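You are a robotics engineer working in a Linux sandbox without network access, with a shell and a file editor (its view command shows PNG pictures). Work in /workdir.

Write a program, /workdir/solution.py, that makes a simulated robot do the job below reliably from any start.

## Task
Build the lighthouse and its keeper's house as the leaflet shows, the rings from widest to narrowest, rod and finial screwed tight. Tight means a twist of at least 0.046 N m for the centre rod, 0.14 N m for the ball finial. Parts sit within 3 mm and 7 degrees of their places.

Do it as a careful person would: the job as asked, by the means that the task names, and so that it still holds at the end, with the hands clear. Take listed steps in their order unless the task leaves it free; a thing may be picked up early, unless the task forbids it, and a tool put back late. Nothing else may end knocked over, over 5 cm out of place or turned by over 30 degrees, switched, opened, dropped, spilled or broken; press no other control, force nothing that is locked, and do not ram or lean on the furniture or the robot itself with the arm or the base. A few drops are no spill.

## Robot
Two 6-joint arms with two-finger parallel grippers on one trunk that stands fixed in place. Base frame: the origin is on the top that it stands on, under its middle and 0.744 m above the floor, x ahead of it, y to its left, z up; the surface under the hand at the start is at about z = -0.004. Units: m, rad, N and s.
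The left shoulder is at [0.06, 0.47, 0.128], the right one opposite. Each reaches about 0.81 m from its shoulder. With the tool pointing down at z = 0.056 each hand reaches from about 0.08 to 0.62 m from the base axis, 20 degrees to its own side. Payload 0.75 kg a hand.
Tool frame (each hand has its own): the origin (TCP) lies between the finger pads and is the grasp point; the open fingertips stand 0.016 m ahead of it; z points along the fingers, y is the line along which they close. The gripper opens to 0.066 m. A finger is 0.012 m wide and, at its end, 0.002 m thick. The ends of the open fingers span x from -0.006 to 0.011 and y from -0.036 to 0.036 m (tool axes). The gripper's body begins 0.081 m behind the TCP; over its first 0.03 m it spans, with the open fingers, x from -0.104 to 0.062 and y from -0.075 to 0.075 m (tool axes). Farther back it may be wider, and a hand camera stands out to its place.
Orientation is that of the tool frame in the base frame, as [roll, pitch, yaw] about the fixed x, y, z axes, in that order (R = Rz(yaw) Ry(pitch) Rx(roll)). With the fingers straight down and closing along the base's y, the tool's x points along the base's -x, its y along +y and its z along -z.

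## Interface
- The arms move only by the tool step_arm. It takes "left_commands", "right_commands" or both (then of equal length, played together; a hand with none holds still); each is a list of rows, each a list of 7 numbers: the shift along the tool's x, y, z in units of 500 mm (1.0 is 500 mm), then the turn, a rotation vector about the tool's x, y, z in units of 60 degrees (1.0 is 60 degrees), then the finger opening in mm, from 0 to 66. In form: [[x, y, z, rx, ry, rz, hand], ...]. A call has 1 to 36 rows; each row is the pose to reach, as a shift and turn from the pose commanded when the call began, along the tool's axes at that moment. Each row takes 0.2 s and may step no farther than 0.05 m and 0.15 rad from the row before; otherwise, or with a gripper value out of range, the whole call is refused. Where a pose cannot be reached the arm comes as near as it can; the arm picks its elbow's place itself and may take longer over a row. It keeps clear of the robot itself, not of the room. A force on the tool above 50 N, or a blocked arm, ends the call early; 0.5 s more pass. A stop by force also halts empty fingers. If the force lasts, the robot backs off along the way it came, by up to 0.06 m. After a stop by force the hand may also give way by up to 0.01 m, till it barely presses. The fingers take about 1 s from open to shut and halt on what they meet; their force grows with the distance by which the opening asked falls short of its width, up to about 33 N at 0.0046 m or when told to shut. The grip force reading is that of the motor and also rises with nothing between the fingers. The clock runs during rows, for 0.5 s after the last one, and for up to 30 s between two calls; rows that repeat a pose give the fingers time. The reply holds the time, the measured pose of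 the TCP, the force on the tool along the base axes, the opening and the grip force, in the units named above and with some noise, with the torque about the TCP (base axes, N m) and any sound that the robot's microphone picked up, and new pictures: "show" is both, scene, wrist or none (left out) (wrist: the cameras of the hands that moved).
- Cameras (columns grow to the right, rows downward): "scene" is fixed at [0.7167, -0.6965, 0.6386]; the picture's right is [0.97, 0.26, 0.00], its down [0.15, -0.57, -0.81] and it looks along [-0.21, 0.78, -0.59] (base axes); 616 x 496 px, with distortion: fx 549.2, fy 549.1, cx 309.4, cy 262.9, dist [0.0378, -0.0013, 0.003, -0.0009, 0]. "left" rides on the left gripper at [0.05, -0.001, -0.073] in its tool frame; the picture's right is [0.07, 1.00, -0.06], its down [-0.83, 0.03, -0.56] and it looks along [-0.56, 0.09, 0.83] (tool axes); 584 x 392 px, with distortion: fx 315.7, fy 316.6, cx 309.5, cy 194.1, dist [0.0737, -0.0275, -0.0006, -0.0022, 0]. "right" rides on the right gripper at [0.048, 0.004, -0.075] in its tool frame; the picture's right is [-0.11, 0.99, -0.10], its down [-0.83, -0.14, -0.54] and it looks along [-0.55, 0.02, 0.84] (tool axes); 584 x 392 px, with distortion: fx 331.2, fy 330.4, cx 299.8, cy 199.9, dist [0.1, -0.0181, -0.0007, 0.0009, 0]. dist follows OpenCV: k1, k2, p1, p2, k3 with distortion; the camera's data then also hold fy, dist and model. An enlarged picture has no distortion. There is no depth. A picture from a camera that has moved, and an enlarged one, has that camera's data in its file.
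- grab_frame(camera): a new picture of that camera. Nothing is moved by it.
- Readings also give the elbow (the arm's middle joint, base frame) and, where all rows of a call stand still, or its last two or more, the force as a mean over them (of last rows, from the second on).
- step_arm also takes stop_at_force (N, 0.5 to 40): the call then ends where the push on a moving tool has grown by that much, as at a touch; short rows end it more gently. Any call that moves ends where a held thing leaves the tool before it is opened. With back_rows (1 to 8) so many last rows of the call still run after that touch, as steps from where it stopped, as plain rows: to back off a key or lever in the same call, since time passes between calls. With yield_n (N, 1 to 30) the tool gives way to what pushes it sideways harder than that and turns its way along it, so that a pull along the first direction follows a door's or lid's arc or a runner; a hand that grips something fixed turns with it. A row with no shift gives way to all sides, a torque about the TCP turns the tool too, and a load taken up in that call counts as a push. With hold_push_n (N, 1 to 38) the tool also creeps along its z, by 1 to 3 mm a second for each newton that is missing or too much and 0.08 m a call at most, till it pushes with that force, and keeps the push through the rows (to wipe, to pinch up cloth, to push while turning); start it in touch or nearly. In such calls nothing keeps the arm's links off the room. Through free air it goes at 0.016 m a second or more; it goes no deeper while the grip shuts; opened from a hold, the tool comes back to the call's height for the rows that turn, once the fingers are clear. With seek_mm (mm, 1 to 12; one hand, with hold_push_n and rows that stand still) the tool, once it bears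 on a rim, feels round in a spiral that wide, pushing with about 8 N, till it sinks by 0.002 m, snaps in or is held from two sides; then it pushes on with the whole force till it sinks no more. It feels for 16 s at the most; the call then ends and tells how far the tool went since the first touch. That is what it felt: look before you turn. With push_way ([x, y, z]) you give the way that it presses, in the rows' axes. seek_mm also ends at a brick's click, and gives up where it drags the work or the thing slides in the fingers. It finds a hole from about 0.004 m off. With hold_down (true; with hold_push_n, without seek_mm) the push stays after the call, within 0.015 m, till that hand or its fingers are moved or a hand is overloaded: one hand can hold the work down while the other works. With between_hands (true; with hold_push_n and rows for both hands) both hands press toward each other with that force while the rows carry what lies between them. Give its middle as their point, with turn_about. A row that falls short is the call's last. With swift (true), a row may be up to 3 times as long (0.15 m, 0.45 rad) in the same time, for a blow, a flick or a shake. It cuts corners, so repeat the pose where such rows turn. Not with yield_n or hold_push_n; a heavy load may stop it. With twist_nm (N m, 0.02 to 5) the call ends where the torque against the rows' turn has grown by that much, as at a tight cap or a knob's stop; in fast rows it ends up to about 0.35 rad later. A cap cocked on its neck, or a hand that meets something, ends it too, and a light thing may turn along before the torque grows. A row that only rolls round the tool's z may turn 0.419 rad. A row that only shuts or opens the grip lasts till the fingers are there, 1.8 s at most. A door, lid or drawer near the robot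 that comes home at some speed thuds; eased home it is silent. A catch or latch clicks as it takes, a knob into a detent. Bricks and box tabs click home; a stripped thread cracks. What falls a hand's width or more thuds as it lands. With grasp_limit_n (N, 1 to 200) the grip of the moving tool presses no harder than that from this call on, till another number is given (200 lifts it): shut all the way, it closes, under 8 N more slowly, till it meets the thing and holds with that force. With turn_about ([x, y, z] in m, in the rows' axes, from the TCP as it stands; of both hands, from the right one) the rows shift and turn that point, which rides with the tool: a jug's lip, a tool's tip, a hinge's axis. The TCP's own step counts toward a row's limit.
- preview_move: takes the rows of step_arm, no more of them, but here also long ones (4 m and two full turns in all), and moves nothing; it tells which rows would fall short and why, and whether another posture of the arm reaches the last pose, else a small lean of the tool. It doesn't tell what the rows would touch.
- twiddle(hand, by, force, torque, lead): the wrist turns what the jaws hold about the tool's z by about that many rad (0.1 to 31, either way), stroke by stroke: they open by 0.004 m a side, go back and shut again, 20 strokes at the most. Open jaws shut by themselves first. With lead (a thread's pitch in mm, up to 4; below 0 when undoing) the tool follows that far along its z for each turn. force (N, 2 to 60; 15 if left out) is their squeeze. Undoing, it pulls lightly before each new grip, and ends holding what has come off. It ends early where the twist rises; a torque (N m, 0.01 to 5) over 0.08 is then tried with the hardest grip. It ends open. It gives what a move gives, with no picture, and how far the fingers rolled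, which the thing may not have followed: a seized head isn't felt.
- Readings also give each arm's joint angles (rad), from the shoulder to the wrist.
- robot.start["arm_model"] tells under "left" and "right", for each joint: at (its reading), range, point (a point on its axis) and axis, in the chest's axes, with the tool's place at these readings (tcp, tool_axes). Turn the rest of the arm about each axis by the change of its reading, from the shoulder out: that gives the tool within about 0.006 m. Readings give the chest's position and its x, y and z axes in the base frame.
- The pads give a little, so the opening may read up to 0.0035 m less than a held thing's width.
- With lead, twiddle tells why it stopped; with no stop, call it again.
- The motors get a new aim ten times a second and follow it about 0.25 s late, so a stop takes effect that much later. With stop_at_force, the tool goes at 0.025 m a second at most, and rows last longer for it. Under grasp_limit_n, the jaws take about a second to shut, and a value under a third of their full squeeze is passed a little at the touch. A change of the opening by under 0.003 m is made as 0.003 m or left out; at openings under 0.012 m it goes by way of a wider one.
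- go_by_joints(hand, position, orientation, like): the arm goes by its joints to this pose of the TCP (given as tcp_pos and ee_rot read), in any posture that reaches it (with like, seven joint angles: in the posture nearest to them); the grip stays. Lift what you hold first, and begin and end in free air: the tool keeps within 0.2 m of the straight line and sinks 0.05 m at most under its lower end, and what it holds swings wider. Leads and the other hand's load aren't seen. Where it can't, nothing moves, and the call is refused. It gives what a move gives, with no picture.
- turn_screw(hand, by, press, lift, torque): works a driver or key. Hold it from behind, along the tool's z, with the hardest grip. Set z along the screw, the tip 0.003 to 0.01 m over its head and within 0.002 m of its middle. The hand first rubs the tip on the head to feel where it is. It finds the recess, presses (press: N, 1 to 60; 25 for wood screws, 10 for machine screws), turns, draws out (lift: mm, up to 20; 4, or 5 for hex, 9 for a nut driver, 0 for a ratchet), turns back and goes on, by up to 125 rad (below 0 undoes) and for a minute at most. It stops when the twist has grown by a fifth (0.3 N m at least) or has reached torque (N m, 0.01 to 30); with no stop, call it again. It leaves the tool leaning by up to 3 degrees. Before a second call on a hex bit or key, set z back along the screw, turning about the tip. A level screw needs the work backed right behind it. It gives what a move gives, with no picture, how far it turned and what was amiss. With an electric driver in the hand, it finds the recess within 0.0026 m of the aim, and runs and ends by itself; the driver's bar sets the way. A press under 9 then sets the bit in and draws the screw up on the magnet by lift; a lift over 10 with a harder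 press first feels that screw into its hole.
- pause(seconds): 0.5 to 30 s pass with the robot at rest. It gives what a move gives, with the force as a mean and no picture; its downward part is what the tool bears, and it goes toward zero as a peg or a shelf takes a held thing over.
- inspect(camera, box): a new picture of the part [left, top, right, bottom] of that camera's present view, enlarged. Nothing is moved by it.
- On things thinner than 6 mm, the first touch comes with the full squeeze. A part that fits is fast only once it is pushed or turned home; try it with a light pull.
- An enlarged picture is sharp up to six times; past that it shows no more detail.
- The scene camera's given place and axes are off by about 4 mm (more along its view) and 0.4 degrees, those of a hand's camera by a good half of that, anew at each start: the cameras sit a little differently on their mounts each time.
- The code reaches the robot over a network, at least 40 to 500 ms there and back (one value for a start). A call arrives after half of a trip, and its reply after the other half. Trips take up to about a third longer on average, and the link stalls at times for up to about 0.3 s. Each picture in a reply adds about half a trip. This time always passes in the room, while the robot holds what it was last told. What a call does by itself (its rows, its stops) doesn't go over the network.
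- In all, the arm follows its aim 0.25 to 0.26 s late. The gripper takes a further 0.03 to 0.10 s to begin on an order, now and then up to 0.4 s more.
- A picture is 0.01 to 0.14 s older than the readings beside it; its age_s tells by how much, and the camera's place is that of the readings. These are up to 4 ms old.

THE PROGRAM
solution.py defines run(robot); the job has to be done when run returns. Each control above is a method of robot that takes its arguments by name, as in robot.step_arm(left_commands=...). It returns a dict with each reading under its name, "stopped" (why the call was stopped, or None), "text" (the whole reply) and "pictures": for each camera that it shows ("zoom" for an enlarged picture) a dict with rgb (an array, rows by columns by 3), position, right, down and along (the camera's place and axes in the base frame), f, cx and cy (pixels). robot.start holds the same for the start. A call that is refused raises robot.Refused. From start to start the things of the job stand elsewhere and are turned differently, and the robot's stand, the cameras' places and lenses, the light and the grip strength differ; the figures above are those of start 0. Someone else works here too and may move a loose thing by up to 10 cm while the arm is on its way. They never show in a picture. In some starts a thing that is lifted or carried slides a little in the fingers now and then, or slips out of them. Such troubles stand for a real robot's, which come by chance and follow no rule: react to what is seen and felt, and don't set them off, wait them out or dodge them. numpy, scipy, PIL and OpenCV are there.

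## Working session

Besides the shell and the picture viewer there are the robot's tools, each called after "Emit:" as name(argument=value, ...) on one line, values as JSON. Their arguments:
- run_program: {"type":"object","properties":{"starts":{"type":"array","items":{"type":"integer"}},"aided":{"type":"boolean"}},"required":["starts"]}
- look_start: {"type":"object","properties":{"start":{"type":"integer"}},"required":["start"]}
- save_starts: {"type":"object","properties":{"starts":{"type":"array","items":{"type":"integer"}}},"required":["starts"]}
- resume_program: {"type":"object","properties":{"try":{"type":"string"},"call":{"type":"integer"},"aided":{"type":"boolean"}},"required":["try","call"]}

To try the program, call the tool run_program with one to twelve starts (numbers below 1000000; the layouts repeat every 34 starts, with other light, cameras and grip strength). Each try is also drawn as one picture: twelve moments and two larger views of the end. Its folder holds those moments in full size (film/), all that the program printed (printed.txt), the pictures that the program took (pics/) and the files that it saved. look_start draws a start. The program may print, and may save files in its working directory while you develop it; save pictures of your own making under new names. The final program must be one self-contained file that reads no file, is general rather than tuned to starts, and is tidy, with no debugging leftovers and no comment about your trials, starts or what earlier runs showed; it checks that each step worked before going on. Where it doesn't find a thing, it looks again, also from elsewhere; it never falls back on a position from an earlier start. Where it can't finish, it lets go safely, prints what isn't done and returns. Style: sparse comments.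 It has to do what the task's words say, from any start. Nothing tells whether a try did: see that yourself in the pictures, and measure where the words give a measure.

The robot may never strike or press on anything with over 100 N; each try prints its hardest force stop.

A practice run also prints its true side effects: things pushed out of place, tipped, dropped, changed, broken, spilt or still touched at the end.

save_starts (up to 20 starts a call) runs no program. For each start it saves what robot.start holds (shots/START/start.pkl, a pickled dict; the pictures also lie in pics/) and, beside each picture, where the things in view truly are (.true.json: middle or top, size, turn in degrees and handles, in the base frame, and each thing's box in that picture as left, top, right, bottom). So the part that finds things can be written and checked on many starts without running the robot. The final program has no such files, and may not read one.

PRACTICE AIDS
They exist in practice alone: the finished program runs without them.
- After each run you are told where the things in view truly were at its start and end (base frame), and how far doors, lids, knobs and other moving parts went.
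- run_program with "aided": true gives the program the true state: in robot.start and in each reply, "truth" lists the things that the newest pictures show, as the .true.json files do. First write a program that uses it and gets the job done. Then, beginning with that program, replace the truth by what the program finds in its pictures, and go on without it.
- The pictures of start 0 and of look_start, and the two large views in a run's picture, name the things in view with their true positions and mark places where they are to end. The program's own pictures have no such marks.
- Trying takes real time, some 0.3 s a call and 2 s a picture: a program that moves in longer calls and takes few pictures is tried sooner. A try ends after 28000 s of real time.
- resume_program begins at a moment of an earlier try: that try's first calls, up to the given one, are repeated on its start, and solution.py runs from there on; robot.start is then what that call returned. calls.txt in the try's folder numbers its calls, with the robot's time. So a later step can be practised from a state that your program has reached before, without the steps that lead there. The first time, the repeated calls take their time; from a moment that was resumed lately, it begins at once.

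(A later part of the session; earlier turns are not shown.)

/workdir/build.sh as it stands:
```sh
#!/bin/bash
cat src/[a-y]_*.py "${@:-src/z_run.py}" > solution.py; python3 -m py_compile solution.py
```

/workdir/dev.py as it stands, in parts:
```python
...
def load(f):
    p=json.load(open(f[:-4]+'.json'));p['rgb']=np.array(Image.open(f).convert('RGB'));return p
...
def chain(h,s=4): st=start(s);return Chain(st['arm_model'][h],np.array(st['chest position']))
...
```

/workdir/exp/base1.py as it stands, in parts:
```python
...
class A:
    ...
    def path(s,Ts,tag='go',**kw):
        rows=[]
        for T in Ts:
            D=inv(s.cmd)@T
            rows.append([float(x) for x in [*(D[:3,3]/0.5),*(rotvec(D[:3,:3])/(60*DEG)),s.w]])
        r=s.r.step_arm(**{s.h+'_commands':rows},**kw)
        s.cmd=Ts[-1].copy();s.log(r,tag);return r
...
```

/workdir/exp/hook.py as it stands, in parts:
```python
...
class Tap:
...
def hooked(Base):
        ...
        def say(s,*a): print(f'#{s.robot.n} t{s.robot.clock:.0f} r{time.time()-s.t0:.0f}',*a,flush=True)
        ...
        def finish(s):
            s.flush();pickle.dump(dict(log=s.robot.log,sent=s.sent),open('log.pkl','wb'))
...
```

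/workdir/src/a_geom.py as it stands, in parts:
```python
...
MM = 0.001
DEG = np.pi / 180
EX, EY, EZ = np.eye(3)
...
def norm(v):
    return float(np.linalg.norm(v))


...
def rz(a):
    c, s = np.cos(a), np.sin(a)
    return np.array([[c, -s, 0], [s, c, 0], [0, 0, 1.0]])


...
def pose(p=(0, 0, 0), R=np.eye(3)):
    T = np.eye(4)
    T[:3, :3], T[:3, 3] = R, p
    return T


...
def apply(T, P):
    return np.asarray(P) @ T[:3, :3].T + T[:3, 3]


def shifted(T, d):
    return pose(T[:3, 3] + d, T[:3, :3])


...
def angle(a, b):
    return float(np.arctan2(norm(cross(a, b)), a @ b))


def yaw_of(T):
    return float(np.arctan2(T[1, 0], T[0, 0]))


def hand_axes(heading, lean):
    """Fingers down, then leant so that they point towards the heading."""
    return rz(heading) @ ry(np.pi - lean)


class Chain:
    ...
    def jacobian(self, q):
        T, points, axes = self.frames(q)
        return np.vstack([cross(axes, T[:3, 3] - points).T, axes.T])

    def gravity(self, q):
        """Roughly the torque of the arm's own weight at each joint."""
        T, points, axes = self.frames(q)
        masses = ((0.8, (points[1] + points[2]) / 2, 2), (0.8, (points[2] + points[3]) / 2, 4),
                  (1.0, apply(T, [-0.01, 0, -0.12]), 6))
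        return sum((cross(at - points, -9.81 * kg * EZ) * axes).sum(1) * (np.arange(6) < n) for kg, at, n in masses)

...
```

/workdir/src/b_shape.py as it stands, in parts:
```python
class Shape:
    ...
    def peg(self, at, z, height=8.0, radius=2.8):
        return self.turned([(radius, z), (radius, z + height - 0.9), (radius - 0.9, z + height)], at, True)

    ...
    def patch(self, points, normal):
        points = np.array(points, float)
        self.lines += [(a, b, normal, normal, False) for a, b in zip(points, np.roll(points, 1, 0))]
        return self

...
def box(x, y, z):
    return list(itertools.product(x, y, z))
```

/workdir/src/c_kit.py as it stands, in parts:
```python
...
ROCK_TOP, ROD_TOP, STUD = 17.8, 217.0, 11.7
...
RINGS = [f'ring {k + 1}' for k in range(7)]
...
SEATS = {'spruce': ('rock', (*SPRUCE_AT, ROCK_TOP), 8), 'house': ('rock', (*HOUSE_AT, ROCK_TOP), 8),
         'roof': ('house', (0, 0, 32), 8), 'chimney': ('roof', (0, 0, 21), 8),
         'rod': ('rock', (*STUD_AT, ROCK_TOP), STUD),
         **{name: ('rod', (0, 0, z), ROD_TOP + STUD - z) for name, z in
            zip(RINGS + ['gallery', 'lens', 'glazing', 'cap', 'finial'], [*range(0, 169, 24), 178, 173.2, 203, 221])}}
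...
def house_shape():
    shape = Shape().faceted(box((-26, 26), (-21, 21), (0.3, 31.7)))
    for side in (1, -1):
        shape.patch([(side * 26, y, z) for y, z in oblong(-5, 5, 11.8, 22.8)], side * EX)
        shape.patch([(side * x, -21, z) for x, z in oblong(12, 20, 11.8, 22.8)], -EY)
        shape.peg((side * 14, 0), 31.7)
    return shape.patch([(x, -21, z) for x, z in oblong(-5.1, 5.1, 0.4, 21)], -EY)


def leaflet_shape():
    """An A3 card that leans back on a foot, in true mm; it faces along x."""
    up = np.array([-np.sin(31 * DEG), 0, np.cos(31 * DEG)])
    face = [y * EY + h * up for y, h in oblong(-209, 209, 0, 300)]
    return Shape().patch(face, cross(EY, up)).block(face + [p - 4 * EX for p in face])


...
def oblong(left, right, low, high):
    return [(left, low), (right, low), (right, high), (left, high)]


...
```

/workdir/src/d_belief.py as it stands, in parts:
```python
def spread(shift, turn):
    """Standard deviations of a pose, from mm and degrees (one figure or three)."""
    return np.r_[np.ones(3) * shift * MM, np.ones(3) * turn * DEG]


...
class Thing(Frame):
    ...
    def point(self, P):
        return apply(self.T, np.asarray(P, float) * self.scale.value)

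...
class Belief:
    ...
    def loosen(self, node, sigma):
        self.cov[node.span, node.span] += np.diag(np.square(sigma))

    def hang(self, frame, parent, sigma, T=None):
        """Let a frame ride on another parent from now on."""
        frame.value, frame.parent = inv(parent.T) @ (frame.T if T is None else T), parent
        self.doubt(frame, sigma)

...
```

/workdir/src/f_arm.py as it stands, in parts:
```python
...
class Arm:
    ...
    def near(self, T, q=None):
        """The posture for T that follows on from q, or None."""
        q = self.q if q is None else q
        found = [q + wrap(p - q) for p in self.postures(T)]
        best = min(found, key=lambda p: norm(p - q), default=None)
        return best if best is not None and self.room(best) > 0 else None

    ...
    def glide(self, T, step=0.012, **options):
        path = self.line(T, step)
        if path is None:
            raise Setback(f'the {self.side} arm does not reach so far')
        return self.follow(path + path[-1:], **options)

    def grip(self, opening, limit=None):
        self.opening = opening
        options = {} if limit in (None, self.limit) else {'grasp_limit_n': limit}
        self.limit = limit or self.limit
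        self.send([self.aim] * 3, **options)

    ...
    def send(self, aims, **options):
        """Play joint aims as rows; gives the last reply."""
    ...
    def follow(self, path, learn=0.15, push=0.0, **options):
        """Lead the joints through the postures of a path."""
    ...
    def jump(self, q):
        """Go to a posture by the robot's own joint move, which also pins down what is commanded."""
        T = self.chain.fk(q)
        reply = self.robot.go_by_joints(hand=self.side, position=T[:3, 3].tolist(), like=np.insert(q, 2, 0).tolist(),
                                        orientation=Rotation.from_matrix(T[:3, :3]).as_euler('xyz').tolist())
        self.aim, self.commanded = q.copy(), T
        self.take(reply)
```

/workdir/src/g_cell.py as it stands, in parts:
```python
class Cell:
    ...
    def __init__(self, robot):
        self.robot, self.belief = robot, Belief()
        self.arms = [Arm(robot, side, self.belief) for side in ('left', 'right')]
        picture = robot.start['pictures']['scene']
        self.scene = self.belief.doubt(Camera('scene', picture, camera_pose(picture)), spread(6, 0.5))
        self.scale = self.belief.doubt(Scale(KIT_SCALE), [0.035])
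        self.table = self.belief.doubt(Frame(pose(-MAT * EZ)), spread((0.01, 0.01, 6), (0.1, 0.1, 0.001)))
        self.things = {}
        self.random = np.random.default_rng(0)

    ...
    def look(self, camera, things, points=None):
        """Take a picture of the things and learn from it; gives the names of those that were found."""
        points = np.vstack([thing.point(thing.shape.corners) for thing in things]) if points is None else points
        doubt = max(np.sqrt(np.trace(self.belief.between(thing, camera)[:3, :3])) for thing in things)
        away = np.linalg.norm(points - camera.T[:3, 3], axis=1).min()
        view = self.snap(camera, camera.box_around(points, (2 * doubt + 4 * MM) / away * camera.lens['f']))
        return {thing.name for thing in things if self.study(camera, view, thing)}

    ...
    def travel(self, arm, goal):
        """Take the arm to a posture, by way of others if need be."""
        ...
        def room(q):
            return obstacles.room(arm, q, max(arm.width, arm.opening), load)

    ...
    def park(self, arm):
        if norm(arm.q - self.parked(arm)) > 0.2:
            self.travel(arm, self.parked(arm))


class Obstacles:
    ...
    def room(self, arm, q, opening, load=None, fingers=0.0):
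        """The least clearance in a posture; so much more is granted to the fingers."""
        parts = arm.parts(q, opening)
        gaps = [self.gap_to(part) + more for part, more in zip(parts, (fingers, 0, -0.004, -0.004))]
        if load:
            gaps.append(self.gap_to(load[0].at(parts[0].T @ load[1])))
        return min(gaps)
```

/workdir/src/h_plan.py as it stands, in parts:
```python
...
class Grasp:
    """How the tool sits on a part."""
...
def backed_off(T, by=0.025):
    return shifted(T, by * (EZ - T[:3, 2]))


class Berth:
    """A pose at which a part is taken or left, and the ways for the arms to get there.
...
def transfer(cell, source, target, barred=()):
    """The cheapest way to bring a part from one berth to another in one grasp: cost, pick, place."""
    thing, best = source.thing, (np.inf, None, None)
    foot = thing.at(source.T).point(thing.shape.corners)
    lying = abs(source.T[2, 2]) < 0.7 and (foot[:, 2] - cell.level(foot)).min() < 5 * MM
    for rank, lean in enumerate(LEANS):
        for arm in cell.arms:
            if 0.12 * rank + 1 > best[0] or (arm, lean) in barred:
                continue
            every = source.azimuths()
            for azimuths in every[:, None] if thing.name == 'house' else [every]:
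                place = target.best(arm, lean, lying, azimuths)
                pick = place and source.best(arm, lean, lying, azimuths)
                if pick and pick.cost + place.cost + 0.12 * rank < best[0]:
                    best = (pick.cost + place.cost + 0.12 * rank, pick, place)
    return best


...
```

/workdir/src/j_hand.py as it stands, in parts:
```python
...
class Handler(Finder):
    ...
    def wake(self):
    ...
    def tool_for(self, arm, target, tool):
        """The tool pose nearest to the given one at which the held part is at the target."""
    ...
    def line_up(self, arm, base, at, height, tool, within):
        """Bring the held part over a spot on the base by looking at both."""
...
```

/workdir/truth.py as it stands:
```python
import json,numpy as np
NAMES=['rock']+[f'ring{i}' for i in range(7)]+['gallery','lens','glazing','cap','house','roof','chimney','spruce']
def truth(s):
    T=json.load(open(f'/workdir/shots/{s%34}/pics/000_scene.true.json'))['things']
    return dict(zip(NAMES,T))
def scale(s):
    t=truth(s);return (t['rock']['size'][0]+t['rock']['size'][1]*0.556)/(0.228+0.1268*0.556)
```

View /workdir/v/a.png

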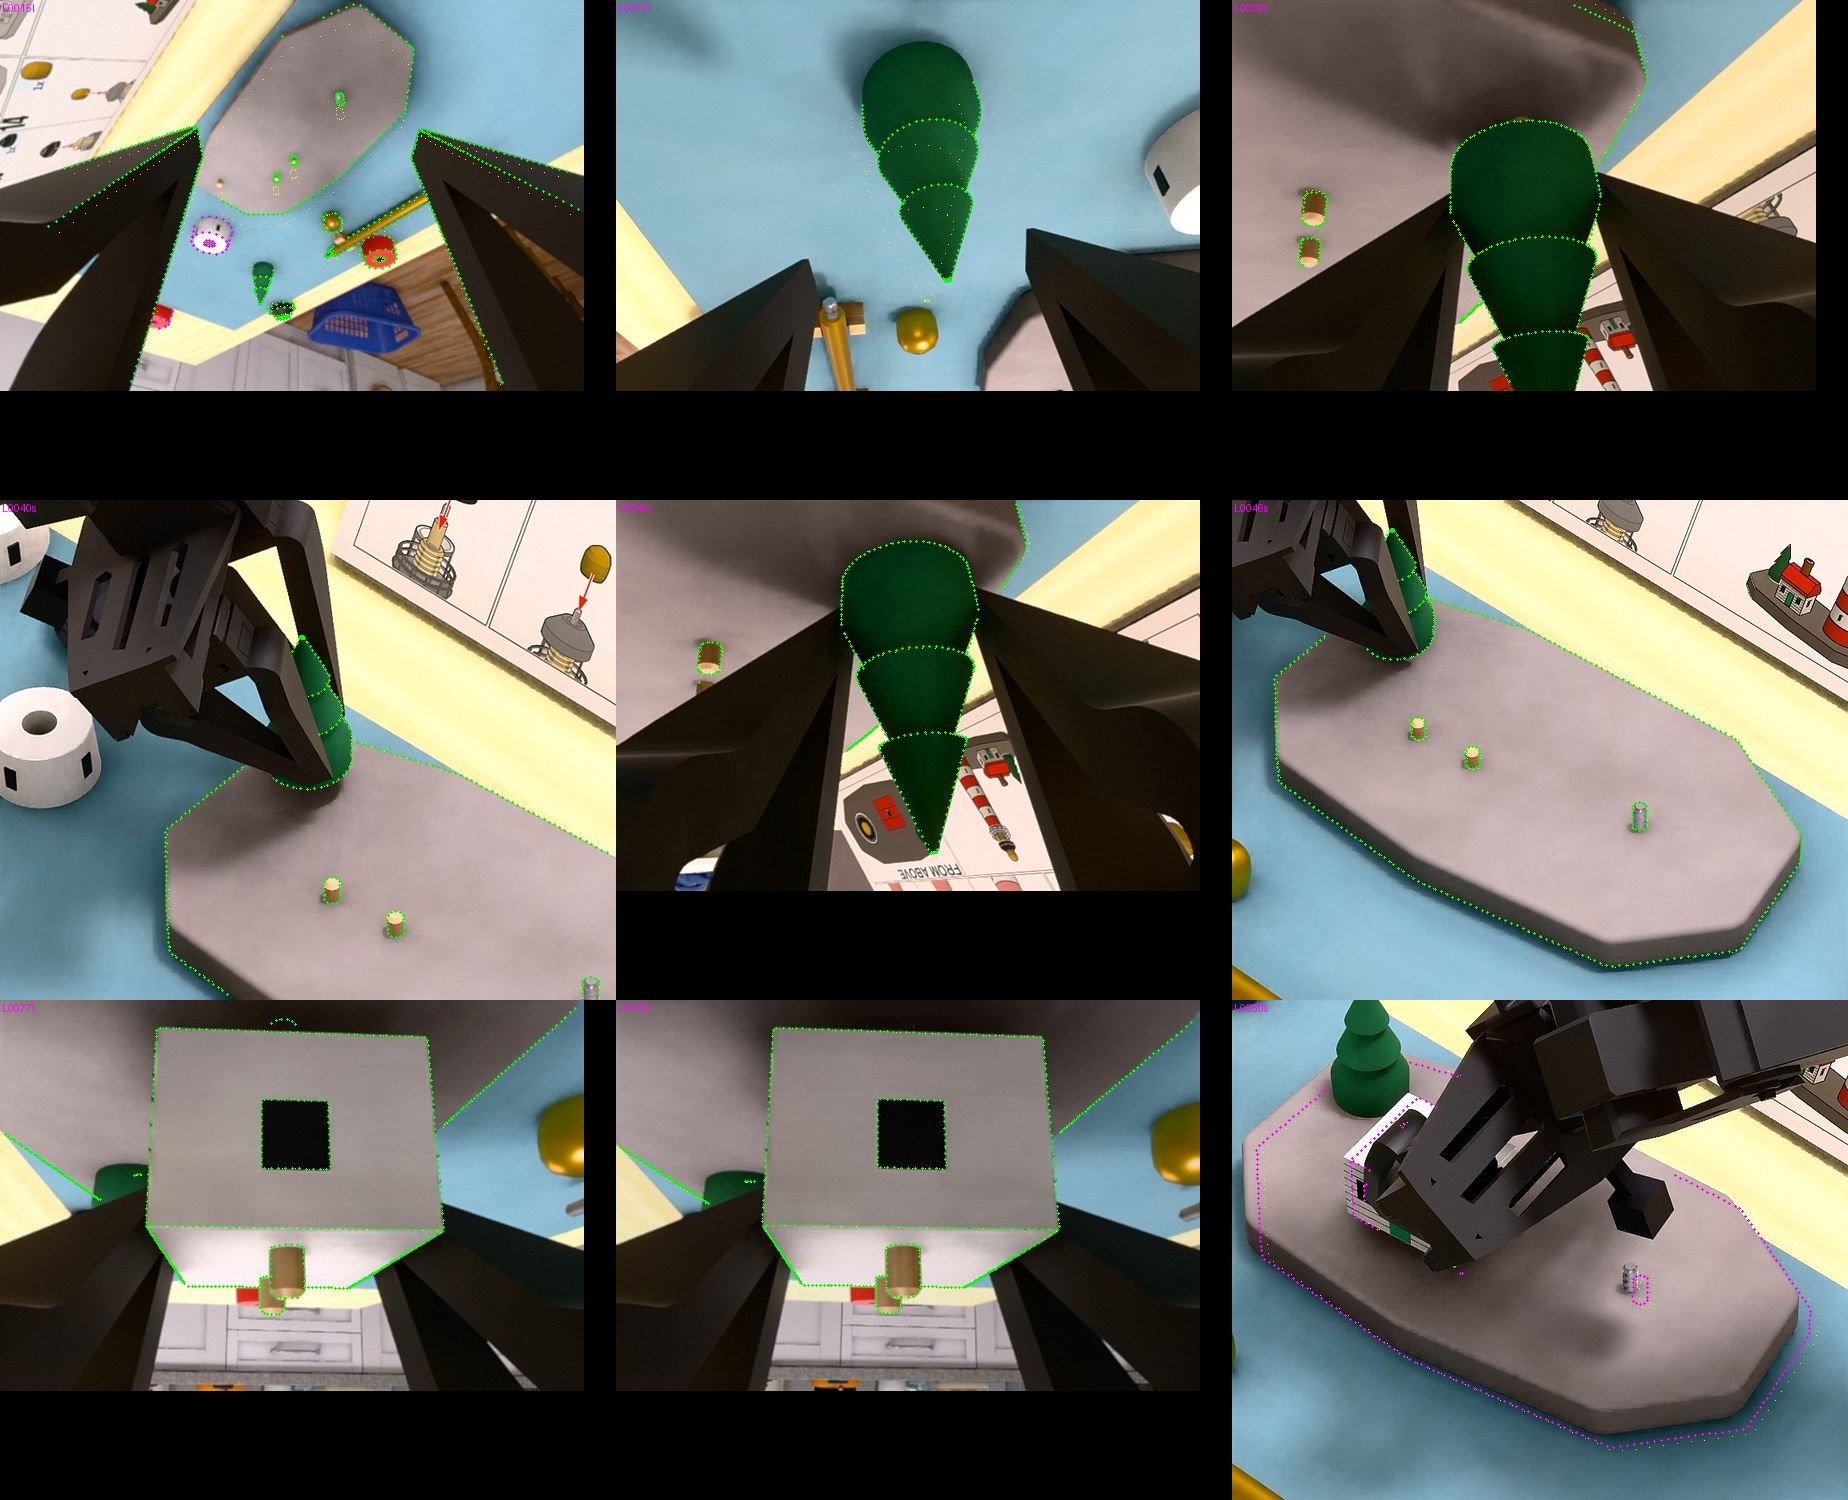

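```bash
cd /workdir
cat > t8.py <<'E'
from dev import *
from scipy.optimize import least_squares
D=pickle.load(open(sys.argv[1]+'/log.pkl','rb'))['sent']
CH={h:chain(h) for h in('left','right')}
R=[(a-q,CH[s].jacobian(q),w,CH[s].gravity(q),n) for n,s,a,q,w in D if norm(a-q)>0 and n<90]
def model(x,form):
    out=[]
    for e,J,w,g,n in R:
        t=-x[:6]*e-x[6]*g
        if form==0: W=np.diag([1,1,1,x[7],x[7],x[7]]);A=W@J;f=W@np.linalg.solve(A@A.T+x[8]**2*np.eye(6),A@t)
        if form==1: f=np.r_[np.linalg.solve(J[:3]@J[:3].T+x[8]**2*np.eye(3),J[:3]@t),np.linalg.solve(J[3:,3:]@J[3:,3:].T+x[7]**2*np.eye(3),J[3:,3:]@t[3:])]
        out.append((f-w)*[1,1,1,10,10,10])
    return np.array(out)
print(np.array([r[2] for r in R]).std(0))
for form in (0,1):
    r=least_squares(lambda x:model(x,form).ravel(),[100,300,300,30,30,10,1,0.1,0.03],loss='soft_l1');print(form,r.x,model(r.x,form).std(0))
for e,J,w,g,n in R[8:30]: print(n,np.round(e*1e3),w)
E
python3 t8.py runs/015_start69
```

```text
[ 9.63 11.31 10.63  0.22  0.27  0.18]
0 [ 99.99 299.51 300.44  30.54  30.27  10.07   0.59  -0.     0.22] [7.43 9.   5.1  2.18 2.7  1.84]
1 [ 98.88 269.56 622.62  64.61 221.44  19.01   0.54   2.56  -0.22] [5.42 5.5  4.17 1.71 2.2  1.42]
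22 [  4.  -4. -14.  -6.  -2.  13.] [ -6.5  -12.5   -1.7   -0.2    0.22  -0.01]
25 [ -0. -14.   1.   1.   4.  -0.] [ 7.4  -0.2   5.7  -0.09 -0.32 -0.07]
26 [  3.  -4. -14.   5.  -3.  -6.] [-13.1   -2.6    0.4   -0.1    0.26   0.19]
28 [  5.  -8.   9.   8. -14.  -5.] [ 3.8  -0.2   4.9  -0.05  0.26  0.2 ]
30 [ 2. -5.  4.  6. -6. -2.] [ 3.7   0.6   5.7  -0.02  0.26  0.21]
32 [ 3. -5.  2.  1. -4.  3.] [ 6.7  -0.7   8.5  -0.07  0.4   0.31]
33 [  0. -44. -11.  -1.   0.   8.] [-1.4   0.7  -9.5   0.05 -0.26 -0.18]
35 [ 1. -4.  1.  2. -2. -3.] [3.   1.2  5.2  0.05 0.13 0.06]
38 [ 3. -6.  5.  5. -6. -3.] [ 4.    1.2   5.7  -0.14  0.2   0.2 ]
41 [ 4.  8. -0.  0. -8. -4.] [ 3.5  -1.   13.4  -0.31  0.36  0.2 ]
44 [ -4.   7.  -7. -15.  -7.  -0.] [-7.8  -3.3   9.8   0.09  0.28  0.02]
47 [-11.  15.  16. -43.   4.  -2.] [ 5.1  11.8  15.    0.3  -0.16 -0.42]
50 [-17.  38.  37. -74.  -0. -10.] [13.2  22.7  30.3   0.35  0.67 -0.23]
53 [-18.  38.  37. -72.  -0. -12.] [11.2  20.2  31.1   0.41  0.34 -0.45]
54 [-14.  42.  32. -67.   5. -11.] [17.2  21.2  32.1   0.    0.85 -0.08]
55 [ -2. -43.  -7.   1.  -2.   1.] [-1.3   0.4  -8.6   0.17 -0.27 -0.15]
57 [ -1. -20.   2.  -3.  -1.   7.] [ 8.5  -1.5   5.6  -0.02 -0.33  0.03]
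58 [  4.  -4.   5. -12.  -6.  10.] [0.6  0.1  4.3  0.1  0.08 0.17]
60 [-2. -3.  2. -9. -5.  6.] [-1.6   0.2   5.    0.24  0.04  0.23]
62 [ -5.  -1. -14.  -6.  -6.  -1.] [-9.4   8.1   3.8   0.21 -0.01  0.24]
64 [ -0.  -2. -12.  -8.   1.   4.] [-6.1   6.5   4.2   0.24 -0.05  0.21]
65 [ -2. -40. -15.  -1.   6.   0.] [-0.9   1.9  -9.9  -0.25 -0.07 -0.29]
```

```bash
cd /workdir; python3 - <<'E'
p='src/c_kit.py';s=open(p).read()
a=s.index("        shape.patch([(side * x, -21, z)");b=s.index("def leaflet_shape")
s=s[:a]+'''        for opening in (oblong(-20, -12, 11.8, 22.8), oblong(-5.1, 5.1, 0.4, 21), oblong(12, 20, 11.8, 22.8)):
            shape.patch([(x, side * 21, z) for x, z in opening], side * EY)
        shape.peg((side * 14, 0), 31.7)
    return shape


'''+s[b:]
open(p,'w').write(s)
p='src/h_plan.py';s=open(p).read()
s=s.replace("for azimuths in every[:, None] if thing.name == 'house' else [every]:","for azimuths in (every[::2], every[1::2]) if thing.name == 'house' else [every]:")
s+='''

def widest_swing(cell, thing, floor=None):
    """The arm, lean and azimuths, clockwise, of the longest stroke round an upright part."""
    best = (0, None, None, [])
    for arm, lean in itertools.product(cell.arms, np.arange(0, 85, 10) * DEG):
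        obstacles, step = cell.obstacles(arm, [thing], arms=False), 6 * DEG
        runs = []
        for azimuth in np.arange(4 * np.pi, 0, -step):
            grasp = Grasp(thing, azimuth, lean, floor)
            postures = [q for q in arm.postures(thing.T @ grasp.T) if arm.room(q) > 0.05 and abs(q[4]) > 0.33
                        and obstacles.room(arm, q, grasp.width + 12, fingers=0.012) > 0.014]
            runs = [(q, next((run for last, run in runs if norm(q - last) < 0.8), []) + [azimuth]) for q in postures]
            best = max([best] + [(len(run) - lean, arm, lean, run) for _, run in runs], key=lambda option: option[0])
    return best[1:]
'''
open(p,'w').write(s)
p='src/g_cell.py';s=open(p).read()
s=s.replace("spread(6, 0.5))","spread(7, 0.55))")
open(p,'w').write(s)
E
cat > exp/e10.py <<'E'
def ident(c):
    rng=np.random.default_rng(1)
    for arm,hd,ln in((c.arms[1],35,35),(c.arms[0],-10,15)):
        mat=c.things['mat'];ob=c.obstacles(arm);best=None
        for x in range(-100,101,25):
            for y in range(-380,381,25):
                p=mat.point((x,y,6.7));d=p-arm.chain.shoulder
                if not 0.42<norm(d[:2])<0.6: continue
                T=pose(p+0.04*EZ,hand_axes(np.arctan2(d[1],d[0])+hd*DEG,ln*DEG));q=arm.postures(T)
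                if q:
                    r=min(ob.room(arm,q[0],0),0.02)+min(np.linalg.norm(ob.points-p,axis=1).min(),0.08)
                    if best is None or r>best[0]: best=(r,T,q[0])
        arm.opening=0.;c.travel(arm,best[2]);c.say('ident',arm.side,best[0])
        arm.glide(shifted(best[1],-0.045*EZ),0.005);a0=arm.aim.copy();c.say('start',arm.force)
        for k in range(40):
            r=arm.send([a0+rng.uniform(-1,1,6)*[.02,.012,.012,.025,.025,.02]]*3)
            if r['stopped']: break
        c.say('end');arm.send([a0,arm.q]);arm.glide(shifted(best[1],0.03*EZ));arm.jump(arm.q);c.park(arm)
def rod(c):
    n='rod';on,at,run=SEATS[n];t=c.things[n];base=c.things[on];run=run*c.scale.value
    cost,pick,place=transfer(c,Berth(c,t,t.T),Berth(c,t,base.place(*at),run+0.004,False,8))
    arm=pick.arm;c.say(n,arm.side,pick.grasp.lean/DEG,cost)
    c.pick(t,pick,200);c.say('picked width',arm.width,pick.grasp.width,arm.squeeze)
    tool=base.place(*at)@place.grasp.T
    c.travel(arm,arm.near(c.tool_for(arm,shifted(base.place(*at),(run+0.02)*EZ),tool),place.path[-2]))
    c.belief.loosen(t,spread((2,0,2),(0,4,0)));c.look(arm.camera,[t]);c.look(c.scene,[base,t])
    def foot(): 
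        c.look(c.scene,[base,t],apply(base.place(*at),np.array(box((-40,40),(-40,40),(0,30)))*MM))
        c.say('miss',(t.T-base.place(*at))[:3,3]/MM,'tilt',t.T[:2,2]/DEG,'rock yaw %.1f'%(yaw_of(base.T)/DEG),c.robot.truth['rock']['yaw'],arm.force,c.robot.log[-1][2][arm.side+'_ft_torque'])
    for h in (0.01,0.003,0.003):
        arm.glide(c.tool_for(arm,shifted(base.place(*at),(run+h)*EZ),tool),0.005)
        c.look(arm.camera,[t,base]);foot()
    goal=c.tool_for(arm,shifted(base.place(*at),(run-0.005)*EZ),tool)
    arm.glide(goal,0.003);c.belief.loosen(t,spread(1,1));foot()
    c.look(c.scene,[base,t])
    for k in range(3):
        p=base.place(*at)[:3,3];path=[];q=arm.q
        for a in range(5,31,5):
            T=pose(p)@pose(R=rz(-a*DEG))@pose(-p)@goal;q=arm.near(T,q)
            if q is None or c.obstacles(arm).room(arm,q,12)<0.01: break
            path.append(q);last=T
        if not path: break
        arm.follow(path);goal=last;c.say('swung',len(path)*5);c.belief.loosen(t,spread(1,1));c.belief.loosen(base,spread((1,1,0),(0,0,1)));foot()
    arm.grip(22);arm.held=None;c.belief.hang(t,base,spread(1.5,2));foot();c.look(c.scene,[base,t]);c.say('tilt',t.T[:2,2]/DEG)
    if angle(t.T[:3,2],EZ)>2*DEG: return
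    arm.glide(shifted(arm.T,-0.04*arm.T[:3,2]));c.look(c.scene,[base,t])
    floor=ROD_TOP*c.scale.value/MM-22
    a2,lean,az=widest_swing(c,t,floor);c.say(a2.side,lean/DEG,len(az)*6)
    if a2 is not arm: c.park(arm)
    arm=a2;G=lambda a:t.T@Grasp(t,a,lean,floor).T
    arm.opening=26;c.travel(arm,min((q for q in arm.postures(shifted(G(az[0]),-0.04*G(az[0])[:3,2])) if arm.room(q)>0),key=arm.strain))
    c.look(arm.camera,[t],t.point(box((-10,10),(-10,10),(190,230))));arm.glide(G(az[0]),0.006)
    def arc(az,dz=0):
        q=arm.q;P=[]
        for k,a in enumerate(az):
            q2=arm.near(shifted(G(a),dz*k/len(az)*EZ),q)
            if q2 is not None: q=q2;P.append(q)
        arm.follow(P)
    for k in range(int(12*60/len(az))+1):
        c.look(arm.camera,[t],t.point(box((-10,10),(-10,10),(190,230))))
        arm.grip(0,6);arc(az,-0.0015);c.belief.loosen(t,spread((.2,.2,1),.2));c.belief.loosen(base,spread((2,2,0),(0,0,3)));foot()
        arm.grip(26);arc(az[::-1])
    arm.glide(shifted(arm.T,-0.04*arm.T[:3,2]))
    for n in RINGS[:1]:
        on,at,run=SEATS[n];r=c.things[n];run=run*c.scale.value
        cost,pick,place=transfer(c,Berth(c,r,r.T),Berth(c,r,t.place(*at),run+0.004,True,8))
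        arm=pick.arm;c.say(n,arm.side,pick.grasp.lean/DEG,cost)
        c.pick(r,pick,12);tool=t.place(*at)@place.grasp.T
        c.travel(arm,arm.near(c.tool_for(arm,shifted(t.place(*at),(run+0.012)*EZ),tool),place.path[-2]))
        c.line_up(arm,t,at,run+0.012,tool,0.01)
        c.line_up(arm,t,at,run+0.002,tool,0.001)
        arm.glide(c.tool_for(arm,shifted(t.place(*at),(run-0.04)*EZ),tool),0.004)
        c.belief.loosen(r,spread(2,3));c.look(arm.camera,[r,t],r.point(r.shape.corners))
        arm.grip(66);arm.held=None;c.belief.hang(r,t,spread(1,1),t.T);c.look(c.scene,[r])
        arm.glide(backed_off(arm.T,0.04))
    for a in c.arms: c.park(a)
def run(robot):
    c=hooked(Handler)(robot)
    try:
        c.say('missing',c.wake())
        (rod if c.things['rock'].T[1,3]>0.08 else ident)(c)
    except Exception: traceback.print_exc()
    c.finish()
E
./build.sh exp/hook.py exp/e10.py
```

```text
(no output)
```

Emit:
run_program(starts=[68,72], aided=true)

```text
start 68: the program ran to its end; ended at 96 s after 59 calls; force stops 0; side effects: none; picture: runs/016_start68/film.png
truly, at the start (base frame, m): rock base middle [0.398, 0.112, 0.016], turned 97.0 degrees; tower ring middle [0.375, -0.163, 0.013], turned -51.0 degrees; tower ring middle [0.573, -0.151, 0.013], turned -157.0 degrees; tower ring middle [0.382, 0.258, 0.013], turned 54.0 degrees; tower ring middle [0.573, 0.328, 0.013], turned -168.0 degrees; tower ring middle [0.419, -0.226, 0.013], turned -28.0 degrees; tower ring middle [0.578, 0.197, 0.013], turned 25.0 degrees; tower ring middle [0.542, 0.488, 0.013], turned -9.0 degrees; gallery middle [0.36, -0.249, 0.01], turned -119.0 degrees; beacon lens middle [0.572, 0.112, 0.011], turned 180.0 degrees; lamp glazing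 middle [0.301, 0.366, 0.016], turned -164.0 degrees; tower roof middle [0.491, -0.298, 0.004], turned -111.0 degrees; keeper house middle [0.304, 0.441, 0.02], turned 170.0 degrees; house roof middle [0.391, -0.08, 0.015], turned 161.0 degrees; chimney middle [0.433, 0.544, 0.006], turned 27.0 degrees; toy spruce middle [0.57, -0.004, 0.03], turned -85.0 degrees
truly, at the end (base frame, m): rock base middle [0.397, 0.106, 0.016], turned 97.0 degrees; tower ring middle [0.375, -0.163, 0.013], turned -51.0 degrees; tower ring middle [0.573, -0.151, 0.013], turned -157.0 degrees; tower ring middle [0.382, 0.258, 0.013], turned 54.0 degrees; tower ring middle [0.573, 0.328, 0.013], turned -168.0 degrees; tower ring middle [0.419, -0.226, 0.013], turned -28.0 degrees; tower ring middle [0.578, 0.197, 0.013], turned 25.0 degrees; tower ring middle [0.542, 0.488, 0.013], turned -9.0 degrees; gallery middle [0.36, -0.249, 0.01], turned -119.0 degrees; beacon lens middle [0.572, 0.112, 0.011], turned 180.0 degrees; lamp glazing middle [0.301, 0.366, 0.016], turned -164.0 degrees; tower roof middle [0.491, -0.298, 0.004], turned -111.0 degrees; keeper house middle [0.304, 0.441, 0.02], turned 170.0 degrees; house roof middle [0.391, -0.08, 0.015], turned 161.0 degrees; chimney middle [0.433, 0.544, 0.006], turned 27.0 degrees; toy spruce middle [0.57, -0.004, 0.03], turned -85.0 degrees
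0.] err[ -2.8 -11.1  -0.6] tilt 0.1/0
   44s rock     sh0.95 n202 su2 d[ 0.  -0.  -0.1  0.1  0.2 -0.1] err[ -2.7 -11.1  -0.5] tilt 0.2/0
   44s rod      sh1.00 n92 su0 d[-0.3 -0.1 -0.3  0.1  0.1 -0.1] 
#44 t81 r76 miss [ 0.5  0.7 16.3] tilt [-0.   0.2] rock yaw 96.3 97.0 [-0.1  2.3  9.8] [0.36, 0.25, -0.08]
   46l rod      sh0.92 n110 su0 d[-0.2  0.2  0.4  0.1  0.1 -0. ] 
   46l rock     NO sh0.00 n0.0 su0 d[0. 0. 0. 0. 0. 0.] err[ -2.7 -11.1  -0.3] tilt 0.2/0
   47s rock     sh0.95 n204 su2 d[ 0.  -0.  -0.1  0.1  0.2 -0.1] err[ -2.7 -11.1  -0.2] tilt 0.2/0
   47s rod      sh1.00 n92 su2 d[-0.3 -0.  -0.6  0.1  0.1 -0.1] 
#47 t83 r79 miss [ 0.1 -0.2 15.9] tilt [-0.1  0. ] rock yaw 96.3 97.0 [-6.2  8.   6.6] [0.08, 0.03, 0.07]
   49s rock     sh0.95 n204 su2 d[ 0.  -0.  -0.   0.1  0.2 -0.1] err[ -2.7 -11.1  -0.1] tilt 0.2/0
   49s rod      sh1.00 n92 su10 d[-2.5  1.8 -0.1  1.   1.  -0. ] 
#49 t86 r82 miss [ 0.5 -0.8 15.7] tilt [-0.2  0.1] rock yaw 96.3 97.0 [ 0.5  1.1 13.6] [0.29, 0.18, -0.03]
   50s rock     sh0.97 n222 su2 d[ 0.  -0.1  0.1 -0.1  0.1  0. ] err[ -2.7 -11.1  -0.1] tilt 0.2/0
   50s rod      sh0.94 n142 su1 d[ 0.2  0.2  0.4  0.5 -0.5 -0.1] 
#51 t89 r85 swung 30
   52s rock     sh0.96 n181 su0 d[ 0.2  0.   0.   0.   0.  -0.1] err[ -2.5 -11.1  -0.2] tilt 0.2/0
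   52s rod      sh1.00 n86 su3 d[-3.5  0.7 -2.4  1.2  1.  -0.4] 
#52 t89 r86 miss [-1.8 -0.2 13.7] tilt [-0.1 -1.7] rock yaw 96.2 97.0 [-6.   0.9 11.9] [0.14, 0.05, 0.19]
#53 t92 r89 swung 30
   54s rock     sh0.97 n174 su1 d[ 0.   0.   0.   0.1  0.1 -0. ] err[ -3.5 -11.1  -0.5] tilt 0.2/0
   54s rod      sh1.00 n17 su0 d[-0.3  0.3 -0.5  0.4  0.6 -0. ] 
#54 t92 r89 miss [-1.8  1.3 13.6] tilt [ 0.3 -2. ] rock yaw 96.1 97.0 [-10.5   0.4  10.6] [0.02, 0.28, 0.24]
#55 t94 r91 swung 20
   56s rock     sh0.98 n119 su1 d[ 0.1 -0.2 -0.   0.   0.1 -0.1] err[-1.4 -5.3 -0.6] tilt 0.2/0
   56s rod      NO sh0.00 n0.0 su0 d[0. 0. 0. 0. 0. 0.] 
#56 t94 r92 miss [-2.   2.8 13.1] tilt [ 0.  -2.1] rock yaw 96.1 97.0 [-12.7   5.   12.6] [0.29, 0.38, 0.23]
   58s rock     NO sh0.42 n118 su22 d[-0.5  0.   0.1 -0.4  0.  -0.9] err[-1.4 -5.3 -0.6] tilt 0.2/0
   58s rod      NO sh0.00 n0.0 su0 d[0. 0. 0. 0. 0. 0.] 
#58 t95 r94 miss [0.3 4.8 3.6] tilt [-0.9 -2.9] rock yaw 96.1 97.0 [-12.2   4.5   4.6] [-0.28, 0.12, -0.19]
   59s rock     NO sh0.39 n144 su11 d[-0.3  0.   0.  -0.4  0.1 -0.6] err[-1.4 -5.3 -0.6] tilt 0.2/0
   59s rod      sh0.95 n90 su12 d[ 2.9 -4.1 -0.5 -1.  -1.8 -0.2] 
#59 t95 r95 tilt [-2.7 -1.9]

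start 72: the program ran to its end; ended at 197 s after 119 calls; force stops 0; side effects: none; picture: runs/016_start72/film.png
truly, at the start (base frame, m): rock base middle [0.429, -0.05, 0.012], turned 79.0 degrees; tower ring middle [0.441, 0.122, 0.009], turned -100.0 degrees; tower ring middle [0.415, -0.379, 0.009], turned 153.0 degrees; tower ring middle [0.504, -0.23, 0.009], turned 99.0 degrees; tower ring middle [0.654, 0.013, 0.009], turned 109.0 degrees; tower ring middle [0.459, -0.426, 0.009], turned 139.0 degrees; tower ring middle [0.618, -0.263, 0.009], turned 94.0 degrees; tower ring middle [0.488, 0.239, 0.009], turned -19.0 degrees; gallery middle [0.407, -0.259, 0.006], turned 127.0 degrees; beacon lens middle [0.489, 0.168, 0.007], turned 145.0 degrees; lamp glazing middle [0.394, 0.19, 0.012], turned -23.0 degrees; tower roof middle [0.515, -0.309, 0.006], turned -86.0 degrees; keeper house middle [0.359, 0.255, 0.014], turned 5.0 degrees; house roof middle [0.312, -0.412, 0.009], turned -17.0 degrees; chimney middle [0.553, 0.003, 0.007], turned 172.0 degrees; toy spruce middle [0.629, -0.312, 0.027], turned -10.0 degrees
truly, at the end (base frame, m): rock base middle [0.44, -0.052, 0.012], turned 80.0 degrees; tower ring middle [0.451, 0.12, 0.009], turned -100.0 degrees; tower ring middle [0.428, -0.381, 0.009], turned 154.0 degrees; tower ring middle [0.516, -0.231, 0.009], turned 99.0 degrees; tower ring middle [0.664, 0.012, 0.009], turned 110.0 degrees; tower ring middle [0.472, -0.428, 0.009], turned 139.0 degrees; tower ring middle [0.63, -0.263, 0.009], turned 94.0 degrees; tower ring middle [0.497, 0.237, 0.009], turned -19.0 degrees; gallery middle [0.42, -0.261, 0.006], turned 128.0 degrees; beacon lens middle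 [0.498, 0.167, 0.007], turned 145.0 degrees; lamp glazing middle [0.403, 0.188, 0.012], turned -22.0 degrees; tower roof middle [0.528, -0.31, 0.006], turned -85.0 degrees; keeper house middle [0.359, 0.255, 0.014], turned 5.0 degrees; house roof middle [0.313, -0.413, 0.005], turned -19.0 degrees; chimney middle [0.563, 0.002, 0.007], turned 172.0 degrees; toy spruce middle [0.642, -0.312, 0.027], turned -9.0 degrees
 d[-1.4 -0.9  0.7  0.2  0.3 -0.7] err[ 4.4 -4.5  0.3] tilt 0.4/0
   21r ring 7   sh1.00 n26 su1 d[ 0.   0.2 -0.6 -0.1  0.1 -0.1] err[ 5.4 -5.7 -0.5] tilt 0.4/0
   21r rod      sh0.94 n55 su0 d[ 0.  -0.1  0.2 -0.  -0.1  0.1] 
   21r ring 4   sh0.96 n38 su0 d[ 0.1  0.   0.3  0.  -0.1  0. ] err[ 4.3 -5.8  0.1] tilt 0.6/0
   21r finial   NO sh0.78 n9 su3 d[-0.6  1.5 -1.2 -0.1 -0.2  0.1] 
   21r chimney  sh0.88 n34 su0 d[-0.1  0.1 -0.  -0.   0.   0. ] err[ 4.1 -5.   0.3] tilt 0.5/0
   21r house    NO sh0.00 n0.0 su0 d[0. 0. 0. 0. 0. 0.] err[ 5.7 -4.5 -1. ] tilt 6.9/7
   21r glazing  NO sh0.00 n0.0 su0 d[0. 0. 0. 0. 0. 0.] err[ 6.1 -6.3  0.4] tilt 0.9/0
   23r rock     sh0.74 n165 su3 d[-2.2  2.   1.  -0.1  0.4 -0.5] err[ 5.3 -4.2 -0.1] tilt 0.0/0
   23r right fingers sh0.92 n254 su0 d[-0.  -0.   0.1  0.1 -0.1 -0.1] 
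   23r ring 1   sh1.00 n38 su2 d[-1.   0.5 -0.8 -0.1 -0.1  0.3] err[ 5.  -4.6 -0.7] tilt 0.3/0
   23r lens     sh1.00 n28 su2 d[-0.4  0.1  0.5  0.   0.2  0.2] err[ 5.  -5.1  0.2] tilt 1.2/0
   23r ring 7   sh1.00 n31 su0 d[-0.1  0.2  0.   0.2  0.1  0. ] err[ 5.4 -5.6 -0.3] tilt 0.3/0
   23r ring 4   sh0.93 n36 su2 d[ 0.  -0.4  1.1  0.2 -0.  -0.2] err[ 4.3 -5.8  0.8] tilt 0.5/0
   23r finial   sh0.87 n15 su4 d[-0.7  1.4 -1.5 -0.  -0.2  0.1] 
   23r chimney  NO sh0.00 n0.0 su0 d[0. 0. 0. 0. 0. 0.] err[ 4.2 -5.1  1. ] tilt 0.5/0
   23r house    sh0.77 n81 su1 d[-0.4  1.8 -1.4  0.3  0.3  0.1] err[ 5.4 -3.  -1.5] tilt 6.7/7
   23r glazing  sh0.86 n48 su1 d[-0.2  0.5 -0.7  0.1 -0.  -0.1] err[ 6.  -5.8  0.6] tilt 0.8/0
   25r rock     sh0.81 n201 su2 d[ 0.  -2.4  1.1 -0.1  0.1 -0.6] err[ 5.4 -4.4  0.6] tilt 0.0/0
   25r right fingers sh0.97 n254 su0 d[ 0.  -0.  -0.1 -0.1 -0.   0. ] 
   25r ring 3   NO sh0.00 n0.0 su0 d[ 1.5  0.5 -0.9  0.  -0.   0.3] err[ 4.7 -4.3  1.1] tilt 0.3/0
   25r rod      sh0.93 n74 su1 d[-0.2  0.6 -0.6  0.   0.1  0. ] 
   25r ring 4   sh0.97 n37 su1 d[-0.   0.2 -0.5  0.  -0.1 -0.1] err[ 4.4 -6.   1.1] tilt 0.6/0
   25r ring 6   NO sh0.00 n0.0 su0 d[0. 0. 0. 0. 0. 0.] err[ 3.5 -4.2  1.5] tilt 0.7/0
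   25r chimney  sh0.92 n38 su0 d[ 0.1  0.  -0.2 -0.1 -0.2  0. ] err[ 4.3 -5.2  1.4] tilt 0.6/0
   25r spruce   NO sh0.00 n0.0 su0 d[0. 0. 0. 0. 0. 0.] err[ 3.5 -4.   0.6] tilt 0.3/0
   26s right fingers sh0.89 n204 su5 d[-1.4  2.  -0.6  0.1  0.2  0.2] 
#27 t61 r54 missing []
#28 t66 r57 ident right 0.1
#29 t70 r66 start [-8.8 -1.1 25.1]
#69 t119 r347 end
#74 t134 r364 ident left 0.1
#75 t138 r374 start [ 4.2 -0.9 18.5]
#115 t187 r627 end
```

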